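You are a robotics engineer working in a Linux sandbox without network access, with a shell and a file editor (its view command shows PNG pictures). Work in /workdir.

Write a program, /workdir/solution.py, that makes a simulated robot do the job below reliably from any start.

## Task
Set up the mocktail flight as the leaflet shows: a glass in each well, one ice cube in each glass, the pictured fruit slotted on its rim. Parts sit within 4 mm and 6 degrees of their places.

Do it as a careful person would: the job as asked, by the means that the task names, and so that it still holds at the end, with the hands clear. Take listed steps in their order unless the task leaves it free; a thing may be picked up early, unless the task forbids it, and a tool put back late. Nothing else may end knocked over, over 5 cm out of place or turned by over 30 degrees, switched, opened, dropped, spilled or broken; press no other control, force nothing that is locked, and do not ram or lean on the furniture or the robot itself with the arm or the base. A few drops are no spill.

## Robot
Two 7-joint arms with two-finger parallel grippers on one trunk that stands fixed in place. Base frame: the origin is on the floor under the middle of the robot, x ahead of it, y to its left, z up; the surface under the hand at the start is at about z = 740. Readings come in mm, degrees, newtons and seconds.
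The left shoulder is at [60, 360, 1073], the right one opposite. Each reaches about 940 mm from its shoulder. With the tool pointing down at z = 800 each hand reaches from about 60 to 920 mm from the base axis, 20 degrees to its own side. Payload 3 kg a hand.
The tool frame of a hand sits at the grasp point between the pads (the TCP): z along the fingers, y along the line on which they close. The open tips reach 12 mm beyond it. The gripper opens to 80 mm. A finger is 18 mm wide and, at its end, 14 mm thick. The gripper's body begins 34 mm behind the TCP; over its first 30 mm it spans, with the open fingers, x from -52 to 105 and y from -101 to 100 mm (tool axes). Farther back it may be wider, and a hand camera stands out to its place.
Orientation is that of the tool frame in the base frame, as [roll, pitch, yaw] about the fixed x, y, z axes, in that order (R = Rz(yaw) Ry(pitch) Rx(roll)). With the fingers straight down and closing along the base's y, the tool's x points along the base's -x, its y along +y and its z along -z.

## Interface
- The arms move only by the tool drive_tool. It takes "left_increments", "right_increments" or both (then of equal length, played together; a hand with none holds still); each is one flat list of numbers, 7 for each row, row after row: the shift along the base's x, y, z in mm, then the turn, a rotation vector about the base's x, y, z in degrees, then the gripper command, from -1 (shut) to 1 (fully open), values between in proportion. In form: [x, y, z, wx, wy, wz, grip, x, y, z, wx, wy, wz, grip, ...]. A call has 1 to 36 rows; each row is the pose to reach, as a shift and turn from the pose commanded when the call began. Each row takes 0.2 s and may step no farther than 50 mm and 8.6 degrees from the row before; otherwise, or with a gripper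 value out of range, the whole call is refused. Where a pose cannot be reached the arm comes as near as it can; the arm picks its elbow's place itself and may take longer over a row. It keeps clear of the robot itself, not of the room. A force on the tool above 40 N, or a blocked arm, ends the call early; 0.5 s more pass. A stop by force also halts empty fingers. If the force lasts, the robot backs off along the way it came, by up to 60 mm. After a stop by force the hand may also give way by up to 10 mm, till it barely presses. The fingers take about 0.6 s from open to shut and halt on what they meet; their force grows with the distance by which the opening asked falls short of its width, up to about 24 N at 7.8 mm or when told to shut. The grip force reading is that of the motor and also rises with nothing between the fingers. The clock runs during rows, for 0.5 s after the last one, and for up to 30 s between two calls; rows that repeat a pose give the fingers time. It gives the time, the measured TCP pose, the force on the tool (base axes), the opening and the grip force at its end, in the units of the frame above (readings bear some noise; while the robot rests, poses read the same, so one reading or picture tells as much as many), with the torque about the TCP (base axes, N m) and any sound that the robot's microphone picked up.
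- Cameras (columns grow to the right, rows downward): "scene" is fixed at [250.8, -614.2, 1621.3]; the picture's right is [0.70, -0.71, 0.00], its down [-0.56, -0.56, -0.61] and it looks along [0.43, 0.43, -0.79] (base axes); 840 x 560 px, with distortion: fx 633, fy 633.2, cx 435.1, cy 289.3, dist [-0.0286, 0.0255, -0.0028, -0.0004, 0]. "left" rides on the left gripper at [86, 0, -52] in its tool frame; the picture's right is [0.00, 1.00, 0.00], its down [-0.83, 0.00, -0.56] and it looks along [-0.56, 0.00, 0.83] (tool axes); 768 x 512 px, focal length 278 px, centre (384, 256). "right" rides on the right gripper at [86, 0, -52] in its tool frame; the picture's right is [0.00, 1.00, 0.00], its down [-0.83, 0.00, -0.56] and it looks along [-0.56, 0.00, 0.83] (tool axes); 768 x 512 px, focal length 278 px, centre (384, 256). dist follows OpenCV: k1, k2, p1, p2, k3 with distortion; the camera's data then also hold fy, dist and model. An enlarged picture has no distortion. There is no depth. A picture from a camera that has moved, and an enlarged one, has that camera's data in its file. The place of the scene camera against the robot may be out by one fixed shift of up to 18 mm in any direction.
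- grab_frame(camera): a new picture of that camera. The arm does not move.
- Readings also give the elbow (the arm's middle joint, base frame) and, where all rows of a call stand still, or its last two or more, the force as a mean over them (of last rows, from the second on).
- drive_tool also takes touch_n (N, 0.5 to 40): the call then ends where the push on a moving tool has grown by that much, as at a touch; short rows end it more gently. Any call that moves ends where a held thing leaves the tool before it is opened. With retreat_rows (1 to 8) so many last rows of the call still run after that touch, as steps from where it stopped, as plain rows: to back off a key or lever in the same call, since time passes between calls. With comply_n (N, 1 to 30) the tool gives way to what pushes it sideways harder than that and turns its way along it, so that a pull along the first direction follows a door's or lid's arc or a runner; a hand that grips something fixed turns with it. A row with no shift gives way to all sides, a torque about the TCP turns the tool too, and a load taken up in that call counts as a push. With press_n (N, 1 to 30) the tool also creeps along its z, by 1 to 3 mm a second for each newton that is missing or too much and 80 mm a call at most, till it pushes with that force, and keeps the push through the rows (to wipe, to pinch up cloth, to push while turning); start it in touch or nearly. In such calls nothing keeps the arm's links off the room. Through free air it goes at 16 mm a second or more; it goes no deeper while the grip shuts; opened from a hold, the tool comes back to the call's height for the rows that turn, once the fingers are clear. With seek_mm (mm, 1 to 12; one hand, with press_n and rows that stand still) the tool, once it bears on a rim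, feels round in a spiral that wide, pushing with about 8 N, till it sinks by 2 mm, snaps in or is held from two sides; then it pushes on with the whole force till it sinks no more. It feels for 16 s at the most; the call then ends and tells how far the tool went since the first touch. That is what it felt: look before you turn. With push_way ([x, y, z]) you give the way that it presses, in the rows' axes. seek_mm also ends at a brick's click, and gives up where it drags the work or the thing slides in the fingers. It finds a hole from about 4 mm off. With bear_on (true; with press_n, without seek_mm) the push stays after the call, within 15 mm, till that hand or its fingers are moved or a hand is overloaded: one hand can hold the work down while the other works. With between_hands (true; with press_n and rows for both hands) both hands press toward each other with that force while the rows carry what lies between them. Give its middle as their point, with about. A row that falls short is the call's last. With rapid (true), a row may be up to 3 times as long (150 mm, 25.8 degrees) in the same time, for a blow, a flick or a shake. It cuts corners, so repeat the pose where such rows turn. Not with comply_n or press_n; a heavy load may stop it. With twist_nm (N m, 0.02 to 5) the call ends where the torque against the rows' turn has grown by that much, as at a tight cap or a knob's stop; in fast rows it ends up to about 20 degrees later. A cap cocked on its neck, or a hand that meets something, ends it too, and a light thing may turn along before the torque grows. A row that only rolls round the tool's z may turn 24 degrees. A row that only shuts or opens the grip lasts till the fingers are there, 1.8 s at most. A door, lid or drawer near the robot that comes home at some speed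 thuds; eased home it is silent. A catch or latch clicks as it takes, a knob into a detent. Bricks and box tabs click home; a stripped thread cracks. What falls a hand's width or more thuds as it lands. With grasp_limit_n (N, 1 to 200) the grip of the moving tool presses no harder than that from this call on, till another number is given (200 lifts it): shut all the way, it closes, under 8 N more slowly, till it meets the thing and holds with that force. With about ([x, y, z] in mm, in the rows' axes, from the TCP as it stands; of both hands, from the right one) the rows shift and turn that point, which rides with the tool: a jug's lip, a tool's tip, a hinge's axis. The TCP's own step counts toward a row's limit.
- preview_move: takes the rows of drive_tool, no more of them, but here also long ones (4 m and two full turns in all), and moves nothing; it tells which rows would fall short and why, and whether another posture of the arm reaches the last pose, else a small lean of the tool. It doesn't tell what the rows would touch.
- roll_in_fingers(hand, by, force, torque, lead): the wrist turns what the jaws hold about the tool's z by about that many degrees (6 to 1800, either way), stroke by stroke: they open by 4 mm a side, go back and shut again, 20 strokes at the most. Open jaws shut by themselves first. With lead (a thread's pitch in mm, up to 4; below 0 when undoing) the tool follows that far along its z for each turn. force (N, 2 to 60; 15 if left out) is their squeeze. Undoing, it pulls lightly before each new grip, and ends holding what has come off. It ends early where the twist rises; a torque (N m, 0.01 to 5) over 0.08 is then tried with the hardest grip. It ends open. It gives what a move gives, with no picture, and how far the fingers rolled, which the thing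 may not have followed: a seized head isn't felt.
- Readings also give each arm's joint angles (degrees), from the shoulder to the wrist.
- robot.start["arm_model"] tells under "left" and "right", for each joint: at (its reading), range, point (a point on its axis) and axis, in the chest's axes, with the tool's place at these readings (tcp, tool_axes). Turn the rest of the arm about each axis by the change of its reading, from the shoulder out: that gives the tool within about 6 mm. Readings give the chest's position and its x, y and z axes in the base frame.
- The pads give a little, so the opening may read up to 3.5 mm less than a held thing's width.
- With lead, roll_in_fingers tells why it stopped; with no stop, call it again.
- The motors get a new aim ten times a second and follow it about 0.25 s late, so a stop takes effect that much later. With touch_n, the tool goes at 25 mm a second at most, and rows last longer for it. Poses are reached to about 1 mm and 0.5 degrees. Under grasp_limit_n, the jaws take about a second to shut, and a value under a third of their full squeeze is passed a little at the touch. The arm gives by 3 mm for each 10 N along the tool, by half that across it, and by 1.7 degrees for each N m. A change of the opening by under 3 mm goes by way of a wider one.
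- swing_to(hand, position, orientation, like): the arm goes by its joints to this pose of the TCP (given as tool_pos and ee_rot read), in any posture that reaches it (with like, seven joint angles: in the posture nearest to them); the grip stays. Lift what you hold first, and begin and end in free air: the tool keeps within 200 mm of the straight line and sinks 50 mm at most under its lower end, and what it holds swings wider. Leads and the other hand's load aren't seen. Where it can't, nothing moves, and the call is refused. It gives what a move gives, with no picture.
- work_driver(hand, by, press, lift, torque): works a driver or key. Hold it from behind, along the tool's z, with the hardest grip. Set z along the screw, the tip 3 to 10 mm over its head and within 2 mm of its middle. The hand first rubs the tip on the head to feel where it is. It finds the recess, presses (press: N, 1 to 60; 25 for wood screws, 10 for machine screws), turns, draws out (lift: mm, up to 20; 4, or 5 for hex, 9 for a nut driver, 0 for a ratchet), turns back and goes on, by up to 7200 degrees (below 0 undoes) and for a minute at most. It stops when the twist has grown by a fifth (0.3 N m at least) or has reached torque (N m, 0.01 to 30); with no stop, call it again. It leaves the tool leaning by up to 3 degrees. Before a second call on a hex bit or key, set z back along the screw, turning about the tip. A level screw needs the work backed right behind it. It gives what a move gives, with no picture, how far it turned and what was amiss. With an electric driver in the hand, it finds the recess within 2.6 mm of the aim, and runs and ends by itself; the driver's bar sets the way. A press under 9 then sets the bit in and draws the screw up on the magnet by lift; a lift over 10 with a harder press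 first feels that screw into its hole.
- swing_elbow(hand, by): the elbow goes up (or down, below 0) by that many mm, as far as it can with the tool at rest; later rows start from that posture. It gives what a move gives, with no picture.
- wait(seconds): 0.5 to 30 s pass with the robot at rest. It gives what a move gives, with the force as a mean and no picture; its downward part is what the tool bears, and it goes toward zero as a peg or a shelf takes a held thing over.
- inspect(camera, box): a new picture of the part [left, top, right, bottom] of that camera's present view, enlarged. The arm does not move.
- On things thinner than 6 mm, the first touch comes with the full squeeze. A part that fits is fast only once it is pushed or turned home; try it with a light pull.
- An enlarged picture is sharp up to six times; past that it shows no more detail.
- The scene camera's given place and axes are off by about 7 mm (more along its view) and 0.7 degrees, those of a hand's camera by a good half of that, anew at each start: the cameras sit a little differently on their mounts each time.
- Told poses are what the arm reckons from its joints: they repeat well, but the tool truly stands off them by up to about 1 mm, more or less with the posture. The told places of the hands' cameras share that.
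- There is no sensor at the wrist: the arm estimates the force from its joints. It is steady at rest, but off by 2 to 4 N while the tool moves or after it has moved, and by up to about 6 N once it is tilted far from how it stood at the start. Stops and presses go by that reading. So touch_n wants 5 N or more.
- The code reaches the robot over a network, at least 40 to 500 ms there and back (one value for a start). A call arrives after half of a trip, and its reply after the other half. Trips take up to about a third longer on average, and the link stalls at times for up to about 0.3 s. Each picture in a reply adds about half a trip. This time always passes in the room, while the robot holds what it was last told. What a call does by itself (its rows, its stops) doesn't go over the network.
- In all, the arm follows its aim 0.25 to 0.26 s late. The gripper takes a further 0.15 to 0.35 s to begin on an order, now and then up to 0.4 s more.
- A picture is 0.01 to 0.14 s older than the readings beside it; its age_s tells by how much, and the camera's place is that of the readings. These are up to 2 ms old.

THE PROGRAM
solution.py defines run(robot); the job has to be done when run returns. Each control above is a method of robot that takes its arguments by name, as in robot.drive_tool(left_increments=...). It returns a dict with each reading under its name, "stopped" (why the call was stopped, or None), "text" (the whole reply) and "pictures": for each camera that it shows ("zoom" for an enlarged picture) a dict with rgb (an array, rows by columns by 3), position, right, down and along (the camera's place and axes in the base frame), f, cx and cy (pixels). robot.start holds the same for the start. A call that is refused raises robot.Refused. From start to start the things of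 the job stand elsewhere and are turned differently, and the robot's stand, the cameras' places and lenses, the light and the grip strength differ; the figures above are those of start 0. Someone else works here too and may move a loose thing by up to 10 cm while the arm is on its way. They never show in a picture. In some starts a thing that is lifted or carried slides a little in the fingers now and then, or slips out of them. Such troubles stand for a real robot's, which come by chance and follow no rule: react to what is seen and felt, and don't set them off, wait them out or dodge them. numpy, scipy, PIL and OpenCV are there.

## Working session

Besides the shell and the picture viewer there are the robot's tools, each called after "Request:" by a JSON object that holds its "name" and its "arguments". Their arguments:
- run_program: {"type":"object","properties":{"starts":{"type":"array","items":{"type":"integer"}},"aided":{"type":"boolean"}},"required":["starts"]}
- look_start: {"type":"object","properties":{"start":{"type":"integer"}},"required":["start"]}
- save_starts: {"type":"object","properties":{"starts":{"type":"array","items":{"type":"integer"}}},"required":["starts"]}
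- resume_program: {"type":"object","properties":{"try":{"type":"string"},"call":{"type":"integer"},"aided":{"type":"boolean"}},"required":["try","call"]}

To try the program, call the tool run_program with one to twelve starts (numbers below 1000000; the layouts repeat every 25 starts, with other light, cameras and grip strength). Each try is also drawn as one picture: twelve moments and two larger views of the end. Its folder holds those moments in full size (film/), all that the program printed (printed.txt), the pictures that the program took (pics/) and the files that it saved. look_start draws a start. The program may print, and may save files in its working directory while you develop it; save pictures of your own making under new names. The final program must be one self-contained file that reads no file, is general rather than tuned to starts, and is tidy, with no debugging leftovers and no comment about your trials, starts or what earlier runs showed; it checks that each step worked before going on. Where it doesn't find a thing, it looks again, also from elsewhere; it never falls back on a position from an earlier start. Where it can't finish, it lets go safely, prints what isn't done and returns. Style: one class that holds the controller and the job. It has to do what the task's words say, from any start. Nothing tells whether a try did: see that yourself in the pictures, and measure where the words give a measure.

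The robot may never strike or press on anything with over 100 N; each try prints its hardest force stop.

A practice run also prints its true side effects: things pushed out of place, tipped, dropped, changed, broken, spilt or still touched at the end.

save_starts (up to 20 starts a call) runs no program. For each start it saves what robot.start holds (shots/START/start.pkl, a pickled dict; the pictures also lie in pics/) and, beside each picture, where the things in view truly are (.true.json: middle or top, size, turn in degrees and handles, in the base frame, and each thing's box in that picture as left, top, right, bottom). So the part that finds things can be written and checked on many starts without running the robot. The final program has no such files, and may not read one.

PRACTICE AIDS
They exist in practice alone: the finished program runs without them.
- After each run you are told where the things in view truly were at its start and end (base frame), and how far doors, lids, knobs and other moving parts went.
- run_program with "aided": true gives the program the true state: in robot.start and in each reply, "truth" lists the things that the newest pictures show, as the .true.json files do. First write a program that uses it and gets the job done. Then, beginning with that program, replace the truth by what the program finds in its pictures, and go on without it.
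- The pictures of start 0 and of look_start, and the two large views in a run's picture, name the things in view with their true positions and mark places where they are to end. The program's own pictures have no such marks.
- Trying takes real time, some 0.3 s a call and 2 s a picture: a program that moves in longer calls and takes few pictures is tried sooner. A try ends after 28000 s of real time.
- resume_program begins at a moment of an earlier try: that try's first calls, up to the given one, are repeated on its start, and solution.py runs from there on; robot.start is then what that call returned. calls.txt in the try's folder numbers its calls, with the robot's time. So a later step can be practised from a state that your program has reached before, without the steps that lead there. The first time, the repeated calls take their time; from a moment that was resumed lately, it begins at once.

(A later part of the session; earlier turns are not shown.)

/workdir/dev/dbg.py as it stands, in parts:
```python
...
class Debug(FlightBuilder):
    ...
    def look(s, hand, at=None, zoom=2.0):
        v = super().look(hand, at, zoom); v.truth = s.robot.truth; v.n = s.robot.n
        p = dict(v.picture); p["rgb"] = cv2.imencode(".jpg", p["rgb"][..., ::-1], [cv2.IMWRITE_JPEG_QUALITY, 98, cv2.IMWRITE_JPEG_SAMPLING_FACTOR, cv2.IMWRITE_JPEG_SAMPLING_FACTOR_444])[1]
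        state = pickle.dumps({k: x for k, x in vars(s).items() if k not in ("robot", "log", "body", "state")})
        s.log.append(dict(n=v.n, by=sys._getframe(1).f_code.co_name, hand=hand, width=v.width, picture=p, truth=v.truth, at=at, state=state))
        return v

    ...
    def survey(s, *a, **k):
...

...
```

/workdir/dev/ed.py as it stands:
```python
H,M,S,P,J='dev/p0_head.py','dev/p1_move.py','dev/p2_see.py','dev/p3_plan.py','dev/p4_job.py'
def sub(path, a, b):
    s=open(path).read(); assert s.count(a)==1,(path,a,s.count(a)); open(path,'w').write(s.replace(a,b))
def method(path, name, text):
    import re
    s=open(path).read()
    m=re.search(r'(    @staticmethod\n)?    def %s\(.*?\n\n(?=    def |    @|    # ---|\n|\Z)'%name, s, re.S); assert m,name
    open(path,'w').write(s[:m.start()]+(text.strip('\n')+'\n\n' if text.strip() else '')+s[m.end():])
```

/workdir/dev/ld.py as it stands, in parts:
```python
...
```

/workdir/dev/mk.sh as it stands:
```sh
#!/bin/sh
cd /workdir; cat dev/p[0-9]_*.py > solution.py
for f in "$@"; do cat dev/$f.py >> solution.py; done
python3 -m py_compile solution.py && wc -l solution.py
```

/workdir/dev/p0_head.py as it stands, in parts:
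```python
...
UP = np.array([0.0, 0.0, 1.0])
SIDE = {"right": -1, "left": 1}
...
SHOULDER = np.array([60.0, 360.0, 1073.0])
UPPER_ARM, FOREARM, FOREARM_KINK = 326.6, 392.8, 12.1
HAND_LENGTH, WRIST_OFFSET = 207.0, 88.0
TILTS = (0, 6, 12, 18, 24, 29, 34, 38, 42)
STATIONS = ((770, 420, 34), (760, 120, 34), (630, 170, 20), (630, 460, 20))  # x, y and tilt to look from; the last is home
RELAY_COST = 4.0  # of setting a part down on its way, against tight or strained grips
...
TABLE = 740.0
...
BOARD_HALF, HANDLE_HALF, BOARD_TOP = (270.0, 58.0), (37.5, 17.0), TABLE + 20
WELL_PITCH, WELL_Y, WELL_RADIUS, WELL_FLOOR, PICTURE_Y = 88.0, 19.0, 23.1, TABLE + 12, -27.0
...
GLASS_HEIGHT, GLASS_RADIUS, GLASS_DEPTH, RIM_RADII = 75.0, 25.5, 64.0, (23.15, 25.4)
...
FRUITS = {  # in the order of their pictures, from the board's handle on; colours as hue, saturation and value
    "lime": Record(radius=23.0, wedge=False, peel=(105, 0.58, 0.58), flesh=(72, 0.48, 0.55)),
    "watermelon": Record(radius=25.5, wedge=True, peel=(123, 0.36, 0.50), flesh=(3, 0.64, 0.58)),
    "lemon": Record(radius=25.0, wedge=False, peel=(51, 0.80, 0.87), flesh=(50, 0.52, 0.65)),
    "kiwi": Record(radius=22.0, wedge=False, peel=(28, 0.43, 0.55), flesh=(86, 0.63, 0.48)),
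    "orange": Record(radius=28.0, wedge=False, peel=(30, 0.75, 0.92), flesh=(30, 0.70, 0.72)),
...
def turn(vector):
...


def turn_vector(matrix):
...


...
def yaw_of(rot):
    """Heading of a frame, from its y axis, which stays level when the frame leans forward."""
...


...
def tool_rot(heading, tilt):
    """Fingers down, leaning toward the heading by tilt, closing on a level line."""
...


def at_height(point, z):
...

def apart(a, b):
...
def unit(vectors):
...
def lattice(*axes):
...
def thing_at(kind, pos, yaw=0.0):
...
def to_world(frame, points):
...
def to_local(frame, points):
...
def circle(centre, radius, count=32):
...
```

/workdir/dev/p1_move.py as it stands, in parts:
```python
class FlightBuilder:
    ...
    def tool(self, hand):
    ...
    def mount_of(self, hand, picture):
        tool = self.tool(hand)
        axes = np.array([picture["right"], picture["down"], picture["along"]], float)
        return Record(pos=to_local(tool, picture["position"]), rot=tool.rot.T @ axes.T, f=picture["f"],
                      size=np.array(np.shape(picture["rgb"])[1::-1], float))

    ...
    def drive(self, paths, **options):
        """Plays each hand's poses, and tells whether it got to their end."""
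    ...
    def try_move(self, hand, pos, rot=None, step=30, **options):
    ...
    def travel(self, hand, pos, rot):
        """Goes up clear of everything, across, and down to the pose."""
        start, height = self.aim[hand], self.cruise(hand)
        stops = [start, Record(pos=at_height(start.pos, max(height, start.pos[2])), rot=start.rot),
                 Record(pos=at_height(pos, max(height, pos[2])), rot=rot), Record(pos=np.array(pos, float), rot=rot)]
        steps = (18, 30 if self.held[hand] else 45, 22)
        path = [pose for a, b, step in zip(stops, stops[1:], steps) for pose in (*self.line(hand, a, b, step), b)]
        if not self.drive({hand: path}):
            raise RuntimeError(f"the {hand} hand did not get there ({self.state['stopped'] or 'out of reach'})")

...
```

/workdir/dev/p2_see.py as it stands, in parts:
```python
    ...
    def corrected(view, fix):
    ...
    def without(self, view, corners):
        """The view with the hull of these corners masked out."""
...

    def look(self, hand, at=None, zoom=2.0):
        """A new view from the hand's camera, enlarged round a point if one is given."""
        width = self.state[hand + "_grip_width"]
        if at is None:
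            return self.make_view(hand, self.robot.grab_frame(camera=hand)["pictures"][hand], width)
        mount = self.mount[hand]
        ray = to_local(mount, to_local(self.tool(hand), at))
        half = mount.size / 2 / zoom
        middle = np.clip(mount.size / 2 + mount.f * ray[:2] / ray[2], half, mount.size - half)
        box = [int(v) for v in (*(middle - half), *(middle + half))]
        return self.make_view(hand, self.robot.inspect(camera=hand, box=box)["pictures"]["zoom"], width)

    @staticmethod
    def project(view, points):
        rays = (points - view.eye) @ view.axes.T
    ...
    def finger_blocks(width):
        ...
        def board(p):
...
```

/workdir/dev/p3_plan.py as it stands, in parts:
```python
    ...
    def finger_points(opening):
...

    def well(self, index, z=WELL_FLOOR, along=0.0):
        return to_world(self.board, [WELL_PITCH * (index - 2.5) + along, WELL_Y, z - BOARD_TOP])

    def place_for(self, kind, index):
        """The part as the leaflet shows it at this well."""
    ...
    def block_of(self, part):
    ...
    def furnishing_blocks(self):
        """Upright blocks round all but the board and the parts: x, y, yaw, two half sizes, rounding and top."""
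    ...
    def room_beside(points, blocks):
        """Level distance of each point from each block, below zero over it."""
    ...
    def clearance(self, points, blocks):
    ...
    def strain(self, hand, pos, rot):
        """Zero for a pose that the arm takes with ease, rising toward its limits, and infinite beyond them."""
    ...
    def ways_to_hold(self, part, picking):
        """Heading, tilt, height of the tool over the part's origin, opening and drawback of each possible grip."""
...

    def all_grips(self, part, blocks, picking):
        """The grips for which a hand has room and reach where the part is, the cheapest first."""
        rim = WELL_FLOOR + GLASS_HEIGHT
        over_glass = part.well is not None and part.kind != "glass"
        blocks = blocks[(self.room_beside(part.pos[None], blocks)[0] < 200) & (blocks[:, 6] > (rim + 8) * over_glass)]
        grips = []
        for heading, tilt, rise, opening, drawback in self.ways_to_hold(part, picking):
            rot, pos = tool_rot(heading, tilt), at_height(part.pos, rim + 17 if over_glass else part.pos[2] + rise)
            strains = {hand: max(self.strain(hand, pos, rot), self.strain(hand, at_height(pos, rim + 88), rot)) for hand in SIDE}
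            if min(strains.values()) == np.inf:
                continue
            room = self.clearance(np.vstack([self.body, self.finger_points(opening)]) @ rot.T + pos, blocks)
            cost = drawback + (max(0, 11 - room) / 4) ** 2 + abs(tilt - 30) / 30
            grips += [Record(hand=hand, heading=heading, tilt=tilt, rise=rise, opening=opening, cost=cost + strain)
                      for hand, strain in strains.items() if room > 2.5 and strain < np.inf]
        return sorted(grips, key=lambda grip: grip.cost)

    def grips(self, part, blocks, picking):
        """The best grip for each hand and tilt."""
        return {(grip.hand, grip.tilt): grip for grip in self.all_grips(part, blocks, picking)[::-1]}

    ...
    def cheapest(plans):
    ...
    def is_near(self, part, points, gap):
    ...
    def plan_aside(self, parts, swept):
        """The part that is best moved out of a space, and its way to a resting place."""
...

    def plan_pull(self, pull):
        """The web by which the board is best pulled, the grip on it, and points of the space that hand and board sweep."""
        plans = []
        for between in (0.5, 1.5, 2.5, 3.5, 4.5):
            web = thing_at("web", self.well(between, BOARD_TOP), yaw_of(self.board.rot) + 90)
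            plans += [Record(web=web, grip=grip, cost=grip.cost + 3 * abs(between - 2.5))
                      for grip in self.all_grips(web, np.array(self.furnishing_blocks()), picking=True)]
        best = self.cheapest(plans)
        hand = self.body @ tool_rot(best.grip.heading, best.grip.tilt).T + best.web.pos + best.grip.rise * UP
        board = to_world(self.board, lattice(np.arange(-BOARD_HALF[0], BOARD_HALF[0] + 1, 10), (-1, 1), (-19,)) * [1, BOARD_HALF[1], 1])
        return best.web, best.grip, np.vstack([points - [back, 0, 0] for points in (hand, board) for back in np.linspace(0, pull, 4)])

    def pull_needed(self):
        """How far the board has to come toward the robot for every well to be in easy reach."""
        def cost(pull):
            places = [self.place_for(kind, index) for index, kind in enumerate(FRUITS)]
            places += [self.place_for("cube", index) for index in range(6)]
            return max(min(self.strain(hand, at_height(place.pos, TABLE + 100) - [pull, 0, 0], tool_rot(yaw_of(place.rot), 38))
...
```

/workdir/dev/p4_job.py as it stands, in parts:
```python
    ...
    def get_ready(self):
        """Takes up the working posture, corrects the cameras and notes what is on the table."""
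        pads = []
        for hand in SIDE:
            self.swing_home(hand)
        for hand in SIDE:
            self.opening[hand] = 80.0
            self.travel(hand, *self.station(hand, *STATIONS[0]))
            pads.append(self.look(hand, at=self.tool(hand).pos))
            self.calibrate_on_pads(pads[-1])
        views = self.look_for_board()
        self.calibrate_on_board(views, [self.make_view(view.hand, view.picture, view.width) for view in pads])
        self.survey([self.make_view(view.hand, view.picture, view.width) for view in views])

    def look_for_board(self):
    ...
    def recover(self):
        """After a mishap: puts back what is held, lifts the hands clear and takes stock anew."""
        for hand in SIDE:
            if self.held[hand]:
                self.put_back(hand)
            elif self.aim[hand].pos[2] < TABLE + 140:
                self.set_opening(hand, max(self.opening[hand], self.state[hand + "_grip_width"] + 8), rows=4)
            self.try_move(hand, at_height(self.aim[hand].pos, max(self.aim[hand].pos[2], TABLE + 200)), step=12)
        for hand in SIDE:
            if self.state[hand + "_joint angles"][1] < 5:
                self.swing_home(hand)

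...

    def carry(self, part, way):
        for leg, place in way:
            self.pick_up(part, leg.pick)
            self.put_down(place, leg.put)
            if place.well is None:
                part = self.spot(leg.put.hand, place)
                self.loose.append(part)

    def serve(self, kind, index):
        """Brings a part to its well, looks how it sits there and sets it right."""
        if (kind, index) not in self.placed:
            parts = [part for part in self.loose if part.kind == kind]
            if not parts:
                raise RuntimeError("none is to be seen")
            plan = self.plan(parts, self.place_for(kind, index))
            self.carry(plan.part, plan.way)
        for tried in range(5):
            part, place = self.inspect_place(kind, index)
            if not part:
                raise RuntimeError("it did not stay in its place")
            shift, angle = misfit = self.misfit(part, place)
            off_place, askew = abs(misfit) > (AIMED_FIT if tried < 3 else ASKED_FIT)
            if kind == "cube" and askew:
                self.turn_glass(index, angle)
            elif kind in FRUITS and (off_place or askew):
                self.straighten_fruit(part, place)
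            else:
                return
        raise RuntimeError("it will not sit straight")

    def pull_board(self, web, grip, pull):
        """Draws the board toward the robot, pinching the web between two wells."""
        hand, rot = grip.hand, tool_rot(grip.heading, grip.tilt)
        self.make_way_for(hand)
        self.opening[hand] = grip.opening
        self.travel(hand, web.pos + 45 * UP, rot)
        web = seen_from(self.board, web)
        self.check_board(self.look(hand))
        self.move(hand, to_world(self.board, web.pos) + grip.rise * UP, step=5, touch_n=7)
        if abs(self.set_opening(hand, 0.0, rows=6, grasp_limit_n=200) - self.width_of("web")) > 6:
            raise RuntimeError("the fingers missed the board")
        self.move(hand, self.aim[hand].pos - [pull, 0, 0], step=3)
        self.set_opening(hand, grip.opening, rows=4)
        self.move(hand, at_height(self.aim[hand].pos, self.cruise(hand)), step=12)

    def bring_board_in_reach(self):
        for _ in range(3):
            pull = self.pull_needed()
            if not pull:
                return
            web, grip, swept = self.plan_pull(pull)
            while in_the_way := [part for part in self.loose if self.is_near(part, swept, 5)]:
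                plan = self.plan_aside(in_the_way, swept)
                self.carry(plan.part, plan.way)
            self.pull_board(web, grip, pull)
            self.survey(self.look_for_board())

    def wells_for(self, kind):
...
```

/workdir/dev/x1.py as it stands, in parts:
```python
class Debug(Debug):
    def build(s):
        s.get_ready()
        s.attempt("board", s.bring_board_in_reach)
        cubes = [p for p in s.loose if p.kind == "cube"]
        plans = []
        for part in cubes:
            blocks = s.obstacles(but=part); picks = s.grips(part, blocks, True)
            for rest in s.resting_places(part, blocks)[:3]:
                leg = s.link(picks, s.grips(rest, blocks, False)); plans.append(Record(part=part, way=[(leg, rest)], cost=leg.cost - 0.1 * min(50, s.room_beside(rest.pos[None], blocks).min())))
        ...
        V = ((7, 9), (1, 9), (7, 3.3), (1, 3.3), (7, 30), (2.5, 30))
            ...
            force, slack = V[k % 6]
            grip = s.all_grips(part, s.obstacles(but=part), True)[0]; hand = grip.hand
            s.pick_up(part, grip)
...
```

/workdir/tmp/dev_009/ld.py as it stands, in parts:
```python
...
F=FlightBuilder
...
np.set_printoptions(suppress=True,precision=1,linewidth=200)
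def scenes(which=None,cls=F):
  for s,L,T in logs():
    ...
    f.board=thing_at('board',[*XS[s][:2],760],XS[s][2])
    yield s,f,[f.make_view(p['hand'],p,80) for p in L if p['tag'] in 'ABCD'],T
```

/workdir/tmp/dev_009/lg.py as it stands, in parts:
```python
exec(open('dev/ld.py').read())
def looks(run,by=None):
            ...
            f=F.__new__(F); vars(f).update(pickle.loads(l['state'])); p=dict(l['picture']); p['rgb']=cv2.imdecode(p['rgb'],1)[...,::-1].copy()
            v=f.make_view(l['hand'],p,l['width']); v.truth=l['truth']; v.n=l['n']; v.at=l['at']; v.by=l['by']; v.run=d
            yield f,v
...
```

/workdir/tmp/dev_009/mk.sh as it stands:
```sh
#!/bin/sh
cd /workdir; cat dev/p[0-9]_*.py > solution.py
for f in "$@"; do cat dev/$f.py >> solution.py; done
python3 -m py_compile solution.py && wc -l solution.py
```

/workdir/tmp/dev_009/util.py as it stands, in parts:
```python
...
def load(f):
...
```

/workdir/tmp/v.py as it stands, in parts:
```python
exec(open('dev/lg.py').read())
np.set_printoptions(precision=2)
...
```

```bash
cd /workdir && python3 - <<'E'
exec(open('dev/ed.py').read())
sub(H,"STATIONS = ((770, 420, 34), (760, 120, 34), (630, 170, 20), (630, 460, 20))  # x, y and tilt to look from; the last is home",
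 "# The hands look from these (x, y, heading and tilt), and wait at the last.\nSTATIONS = ((770, 420, 14, 34), (760, 120, -8, 34), (650, 140, -10, 20), (680, 460, 18, 18))")
sub(H,"HAND_LENGTH, WRIST_OFFSET = 207.0, 88.0","HAND_LENGTH, WRIST_OFFSET, WRIST_RADIUS, CAMERA_PLACE = 207.0, 88.0, 60.0, np.array([86.0, 0.0, -52.0])")
method(M,'station','''
    @staticmethod
    def station(hand, x, y, heading, tilt):
        return np.array([x, y * SIDE[hand], TABLE + 230]), tool_rot(heading * SIDE[hand], tilt)
''')
sub(M,'pos=to_local(tool, picture["position"]), rot=tool.rot.T @ axes.T,','pos=CAMERA_PLACE, rot=self.tool(hand).rot.T @ axes.T,')
sub(M,'''        tool = self.tool(hand)
        axes''','''        axes''')
sub(M,'''        if not self.drive({hand: path}):
            raise''','''        if not self.drive({hand: path}) and (self.state["stopped"] or apart(self.aim[hand].pos, pos) > 20
                                             or not self.try_move(hand, pos, rot, step=5)):
            raise''')
method(S,'make_view','''
    def make_view(self, hand, picture, tool, width):
        """A picture with its corrected camera and a mask of what the own hand leaves free."""
        mount = self.mount[hand]
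        view = Record(hand=hand, picture=picture, tool=tool, width=width, rgb=np.asarray(picture["rgb"], np.float32),
                      eye=to_world(tool, mount.pos), axes=(tool.rot @ mount.rot).T,
                      f=picture["f"], centre=np.array([picture["cx"], picture["cy"]]) - 0.5)
        view = self.corrected(view, self.camera_fix[hand])
        view.free = np.pad(np.ones(np.subtract(view.rgb.shape[:2], 8), np.uint8), 4)
        palm_row = self.project(view, to_world(tool, [[20, 0, -34], [24, 0, -60]]))[:, 1].min()
        view.free[max(0, int(palm_row) - 4):] = 0
        for block in self.finger_blocks(width):
            view = self.without(view, to_world(tool, block))
        return view

    def remade(self, views):
        return [self.make_view(view.hand, view.picture, view.tool, view.width) for view in views]
''')
method(S,'look','''
    def look(self, hand, at=None, zoom=2.0):
        """A new view from the hand's camera, enlarged round a point if one is given."""
        if at is None:
            picture = self.robot.grab_frame(camera=hand)["pictures"][hand]
        else:
            mount = self.mount[hand]
            ray = to_local(mount, to_local(self.tool(hand), at))
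            half = mount.size / 2 / zoom
            middle = np.clip(mount.size / 2 + mount.f * ray[:2] / ray[2], half, mount.size - half)
            box = [int(v) for v in (*(middle - half), *(middle + half))]
            picture = self.robot.inspect(camera=hand, box=box)["pictures"]["zoom"]
        return self.make_view(hand, picture, self.tool(hand), self.state[hand + "_grip_width"])
''')
sub(J,'[self.make_view(view.hand, view.picture, view.width) for view in pads]','self.remade(pads)')
sub(J,'[self.make_view(view.hand, view.picture, view.width) for view in views]','self.remade(views)')
sub(J,'"_joint angles"][1] < 5','"_joint angles"][1] < 0')
sub(J,'self.aim[hand].pos - [pull, 0, 0], step=3','self.aim[hand].pos - [pull + 3, 0, 0], step=3')
sub(P,'''    def well(self''','''    @staticmethod
    def wrist_points(hand, pos, rot):
        """Points under the wrist, which is wide on its inner side, for the postures that the arm may choose."""
        along = rot[:, 2]
        flange = pos - HAND_LENGTH * along
        across = unit(np.cross(flange - SHOULDER * [1, SIDE[hand], 1], along))
        balls = np.outer((0, -45, -90), SIDE[hand] * across) - WRIST_OFFSET * np.cross(along, across)
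        balls = np.vstack([balls @ turn(SIDE[hand] * swing * along).T for swing in (-20, 10, 40, 70)])
        underside = unit(np.vstack([-UP, circle(-UP, 0.6, 6), circle(-UP, 2.5, 10)]))
        return (flange + balls[:, None] + WRIST_RADIUS * underside).reshape(-1, 3)

    def well(self''')
sub(P,'''        blocks = blocks[(self.room_beside(part.pos[None], blocks)[0] < 200) & (blocks[:, 6] > (rim + 8) * over_glass)]
''','''        near = blocks[(self.room_beside(part.pos[None], blocks)[0] < 200) & (blocks[:, 6] > (rim + 8) * over_glass)]
''')
sub(P,'''            room = self.clearance(np.vstack([self.body, self.finger_points(opening)]) @ rot.T + pos, blocks)
''','''            room = min(self.clearance(np.vstack([self.body, self.finger_points(opening)]) @ rot.T + pos, near),
                       *(self.clearance(self.wrist_points(hand, pos, rot), blocks) for hand in SIDE if strains[hand] < np.inf))
''')
method(P,'plan_pull','''
    def plan_pull(self, pull):
        """The web by which the board is best pulled, the grip on it, and points of the space that arm and board sweep."""
        outline = to_world(self.board, lattice(np.linspace(-1, 1, 55), (-1, 1), (-1,)) * [*BOARD_HALF, 19])
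        fixed = np.array(self.furnishing_blocks() + [self.block_of(part) for part in self.loose if part.kind in FRUITS])
        plans = []
        for between in (0.5, 1.5, 2.5, 3.5, 4.5):
            web = thing_at("web", self.well(between, BOARD_TOP), yaw_of(self.board.rot) + 90)
            for grip in self.all_grips(web, fixed, picking=True):
                pos, rot = web.pos + grip.rise * UP, tool_rot(grip.heading, grip.tilt)
                points = np.vstack([self.body @ rot.T + pos, self.wrist_points(grip.hand, pos, rot), outline])
                swept = np.vstack([points - [back, 0, 0] for back in np.linspace(0, pull, 4)])
                in_the_way = sum(self.is_near(part, swept, 5) for part in self.loose)
                if self.clearance(swept, fixed) > 2:
                    plans.append(Record(web=web, grip=grip, swept=swept, cost=grip.cost + 3 * abs(between - 2.5) + 2 * in_the_way))
        return self.cheapest(plans)
''')
method(J,'bring_board_in_reach','''
    def bring_board_in_reach(self):
        for _ in range(3):
            pull = self.pull_needed()
            if not pull:
                return
            plan = self.plan_pull(pull)
            while in_the_way := [part for part in self.loose if self.is_near(part, plan.swept, 5)]:
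                self.carry(self.plan_aside(in_the_way, plan.swept))
            self.pull_board(plan.web, plan.grip, pull)
            self.survey(self.look_for_board())
''')
sub(J,'''    def carry(self, part, way):
        for leg, place in way:''','''    def carry(self, plan):
        part = plan.part
        for leg, place in plan.way:''')
sub(J,'''            plan = self.plan(parts, self.place_for(kind, index))
            self.carry(plan.part, plan.way)''','''            self.carry(self.plan(parts, self.place_for(kind, index)))''')
# per-hand wrist room
method(P,'all_grips','''
    def all_grips(self, part, blocks, picking):
        """The grips for which a hand has room and reach where the part is, the cheapest first."""
        rim = WELL_FLOOR + GLASS_HEIGHT
        over_glass = part.well is not None and part.kind != "glass"
        near = blocks[(self.room_beside(part.pos[None], blocks)[0] < 200) & (blocks[:, 6] > (rim + 8) * over_glass)]
        grips = []
        for heading, tilt, rise, opening, drawback in self.ways_to_hold(part, picking):
            rot, pos = tool_rot(heading, tilt), at_height(part.pos, rim + 17 if over_glass else part.pos[2] + rise)
            strains = {hand: max(self.strain(hand, pos, rot), self.strain(hand, at_height(pos, rim + 88), rot)) for hand in SIDE}
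            if min(strains.values()) == np.inf:
                continue
            hand_room = self.clearance(np.vstack([self.body, self.finger_points(opening)]) @ rot.T + pos, near)
            for hand in (hand for hand in SIDE if strains[hand] < np.inf):
                room = min(hand_room, self.clearance(self.wrist_points(hand, pos, rot), blocks))
                cost = drawback + strains[hand] + (max(0, 11 - room) / 4) ** 2 + abs(tilt - 30) / 30
                if room > 2.5:
                    grips.append(Record(hand=hand, heading=heading, tilt=tilt, rise=rise, opening=opening, cost=cost))
        return sorted(grips, key=lambda grip: grip.cost)
''')
sub('dev/dbg.py','hand=hand, width=v.width,','hand=hand, tool=v.tool, width=v.width,')
sub('dev/lg.py',"v=f.make_view(l['hand'],p,l['width'])","v=f.make_view(l['hand'],p,l.get('tool') or toolof(f,l['hand'],p),l['width'])")
sub('dev/ld.py',"f.make_view(p['hand'],p,80)","f.make_view(p['hand'],p,toolof(f,p['hand'],p),80)")
sub('dev/ld.py',"def scenes","""def toolof(f,h,p):
    rot=turn(turn_vector(np.array([p['right'],p['down'],p['along']]).T@f.mount[h].rot.T)); return Record(pos=np.array(p['position'])-rot@f.mount[h].pos,rot=rot)
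def scenes""")
E
cat > tmp/m.py <<'E'
exec(open('dev/lg.py').read())
for h,p in (('left',[895,102,786.]),('right',[895,-102,786.])):
  w=F.wrist_points(h,np.array(p),tool_rot(7*SIDE[h],42)); print(w[w[:,2].argmin()],w.min(0),w.max(0))
for s in (3,7,9,10,13):
    f=F.__new__(F); vars(f).update(pickle.load(open(f'tmp/scene{s}.pkl','rb')))
    pull=f.pull_needed(); pp=f.plan_pull(pull); swept=pp.swept
    print(s,pull,to_local(f.board,pp.web.pos),pp.web.pos,pp.grip.hand,pp.grip.tilt,round(pp.cost,1))
    while w:=[p for p in f.loose if f.is_near(p,swept,5)]:
        pl=f.plan_aside(w,swept); print('   aside',pl.part.kind,pl.part.pos,pl.way[0][1].pos,pl.cost)
        f.loose=[p for p in f.loose if p is not pl.part]+[pl.way[0][1]]
E
python3 tmp/m.py | sed 's/np.float64//g'; cat dev/tplan.py
```

```text
[663.6  87.1 796.1] [607.9 -28.8 796.1] [827.4 247.7 939.4]
[663.6 -87.1 796.1] [ 607.9 -247.7  796.1] [827.4  28.8 939.4]
3 30 [-88.  19.   0.] [882.4 195.7 760. ] left 29 3.0
7 15 [88. 19.  0.] [ 866.6 -118.4  760. ] right 29 3.1
9 15 [-88.  19.   0.] [858.2 148.5 760. ] left 29 3.0
10 39 [-88.  19.   0.] [910.9 200.6 760. ] left 34 6.0
   aside glass [762.4 202.4 815. ] [740. 315. 815.] 0.06666666666666667
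13 21 [88. 19.  0.] [ 888.4 -133.4  760. ] right 34 3.5
exec(open('dev/ld.py').read())
for s in map(int,sys.argv[1:]):
    f=F.__new__(F); vars(f).update(pickle.load(open(f'tmp/scene{s}.pkl','rb'))); f.body=f.body_points(); t0=time.process_time()
    if s==2: f.loose.append(thing_at('cube',[528,-302,750],20))
    if s==8: f.loose.append(thing_at('cube',[523,-308,750],20))
    pull=f.pull_needed(); f.board.pos[0]-=pull; out=[]
    right=sorted(range(6),key=lambda i:f.well(i)[1])
    steps=[('glass',i) for i in right]+[('cube',i) for i in right]+[(k,list(FRUITS).index(k)) for k in ('watermelon','lime','lemon','kiwi','orange','pineapple')]
    for kind,i in steps:
        try: p=f.plan([x for x in f.loose if x.kind==kind],f.place_for(kind,i))
        except Exception as e: out.append(f'{kind[:3]}:FAIL{[x.pos for x in f.loose if x.kind==kind]}'); continue
        out.append(kind[:2]+':'+'+'.join('%s%d(%d,%d)'%(l.pick.hand[0].upper(),l.pick.tilt,wrap(l.pick.heading,360),wrap(l.put.heading,360)) for l,_ in p.way)+'=%.0f'%p.cost)
        f.loose=[x for x in f.loose if x is not p.part]; f.placed.add((kind,i))
    print(s,'pull',pull,' '.join(out),'t%.0f'%(time.process_time()-t0))
```

```bash
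cd /workdir && sed -i "s/\[('cube',i) for i in right\]/[('cube',i) for i in right[::-1]]/; s/'%s%d(%d,%d)'%(l.pick.hand\[0\].upper(),l.pick.tilt,wrap(l.pick.heading,360),wrap(l.put.heading,360))/'%s%d'%(l.pick.hand[0].upper(),l.pick.tilt)/" dev/tplan.py; export OMP_NUM_THREADS=1; (python3 dev/tplan.py 2 3 4 5 6 7 > tmp/o1 2>&1 & python3 dev/tplan.py 8 9 10 12 13 26 > tmp/o2 2>&1; wait; cat tmp/o1 tmp/o2 | sed 's/np.float64//g')
```

```text
2 pull 0 gl:R29=0 gl:R29=0 gl:R29=0 gl:L29=0 gl:L29=0 gl:L29=0 cu:L29=3 cu:R24+L24=6 cu:R38=2 cu:R24=1 cu:R29=1 cu:R0=8 wa:L29=0 li:L29=0 le:L18=2 ki:R29=1 or:R29=0 pi:R29=0 t12
3 pull 30 gl:R34=0 gl:R42=2 gl:L29=0 gl:L29=0 gl:L29=0 gl:L29=0 cu:L29=0 cu:L34=1 cu:R29+L29=5 cu:R29+L34=6 cu:R34=5 cu:R0+R34=10 wa:L29=0 li:L29=0 le:R18+L29=5 ki:L38=2 or:R38=1 pi:R29=0 t11
4 pull 0 gl:R29=0 gl:R29=0 gl:R29=0 gl:L42=1 gl:L29=0 gl:L29=0 cu:L29=0 cu:R29+L29=4 cu:R29=1 cu:R18=7 cu:R6=8 cu:R0=8 wa:R29=0 li:R29=0 le:R18=1 ki:R34=2 or:L29=1 pi:L29=0 t14
5 pull 0 gl:R29=0 gl:R29=0 gl:R29=0 gl:L29=0 gl:L29=0 gl:L29=0 cu:L42=4 cu:R38=2 cu:R29=0 cu:R29=1 cu:R12=1 cu:R34=5 wa:L29=0 li:L29=0 le:R18=1 ki:R29=1 or:R29=0 pi:R29=0 t11
6 pull 0 gl:R29=0 gl:R29=0 gl:R29=0 gl:L29=0 gl:L29=0 gl:L29=0 cu:L29=0 cu:L29=2 cu:R29=2 cu:R12=7 cu:R6=8 cu:R12=9 wa:R29=0 li:R29=0 le:R18=1 ki:L29=1 or:L34=2 pi:L29=0 t13
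7 pull 15 gl:R29=0 gl:R29=0 gl:R29=0 gl:L38=1 gl:L29=0 gl:L29=0 cu:R29+L29=4 cu:R29+L29=4 cu:R42=5 cu:R24=2 cu:R24=3 cu:R6=5 wa:L29=0 li:L29=0 le:R18+L42=6 ki:R29=1 or:R29=0 pi:R29=0 t11
8 pull 0 gl:R29=0 gl:R29=0 gl:R29=0 gl:L29=0 gl:L29=0 gl:L29=0 cu:L29=3 cu:R34=4 cu:R29=0 cu:R29=0 cu:R12=6 cu:R12=8 wa:R29=0 li:R29=0 le:R18=1 ki:L29=1 or:R24+L29=4 pi:L38=3 t13
9 pull 15 gl:R29=0 gl:R34=0 gl:L34=1 gl:L29=0 gl:L29=0 gl:L29=0 cu:R29+L42=6 cu:R29+L42=6 cu:R29+L42=6 cu:R38=2 cu:R29=1 cu:R29=0 wa:L29=0 li:L29=0 le:R18+L29=5 ki:R34=2 or:R29=0 pi:R29=0 t11
10 pull 39 gl:R29=0 gl:R38=1 gl:L34=0 gl:L29=0 gl:L29=0 gl:L29=0 cu:L29=1 cu:L42=3 cu:R29+L29=4 cu:L34=5 cu:R38=8 cu:R0+R29=10 wa:L29=0 li:L29=0 le:R18+L24=6 ki:L38=2 or:R34=1 pi:R29=0 t15
12 pull 0 gl:R29=0 gl:R29=0 gl:R34=0 gl:L34=0 gl:L29=0 gl:L29=0 cu:L29=0 cu:R29+L29=4 cu:R42=2 cu:R34=0 cu:R29=0 cu:R29=0 wa:L29=0 li:L29=0 le:R18+R34=7 ki:R29=1 or:R29=0 pi:R29=0 t10
13 pull 21 gl:R29=0 gl:R29=0 gl:R42=2 gl:L42=1 gl:L29=0 gl:L29=0 cu:L29=0 cu:L29=0 cu:R38=1 cu:R29=4 cu:R24=5 cu:R12=9 wa:L29=0 li:L29=0 le:R18+R34=6 ki:R29=1 or:R29=0 pi:R29=0 t11
26 pull 0 gl:R29=0 gl:R29=0 gl:L34=0 gl:L29=0 gl:L29=0 gl:L29=0 cu:L34=1 cu:R29+L29=4 cu:R29+L29=4 cu:R24+L34=5 cu:R29=3 cu:R24=3 wa:L29=0 li:L29=0 le:R18+L29=5 ki:R29=2 or:R29=0 pi:R29=0 t11
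```

```bash
cd /workdir && sh dev/mk.sh dbg; cat > dev/sm.py <<'E'
import sys,re,glob,numpy as np
for d in sorted(glob.glob(f'runs/{sys.argv[1]}_*')):
    try: L=open(d+'/dbg.txt').read().split('\n')
    except OSError: continue
    S={}
    for l in L:
        m=re.match(r'\s+(\d+) SITS (\w+) (\d) d\[(.*)\] a(\S+) q(\S+)',l)
        if m: v=np.array(m[4].split(),float); S.setdefault((m[2],m[3]),[]).append((np.hypot(*v[:2]),float(m[5]),float(m[6]),v[2]))
    G=[v[-1][0] for k,v in S.items() if k[0]=='glass']
    print(d[5:],'glass',len(G),'max%.1f'%max(G,default=0),'|',' '.join(k[0][:2]*(k[0]!='cube')+'>'.join('%.1f/%.0f'%x[:2]+'T'*(x[2]<.9) for x in v) for k,v in S.items() if k[0]!='glass'))
    for l in L:
        if l.startswith('  !') or (l.startswith('**') and 'Traceback' not in l): print('     ',l[:130])
E
```

```text
1407 solution.py
```

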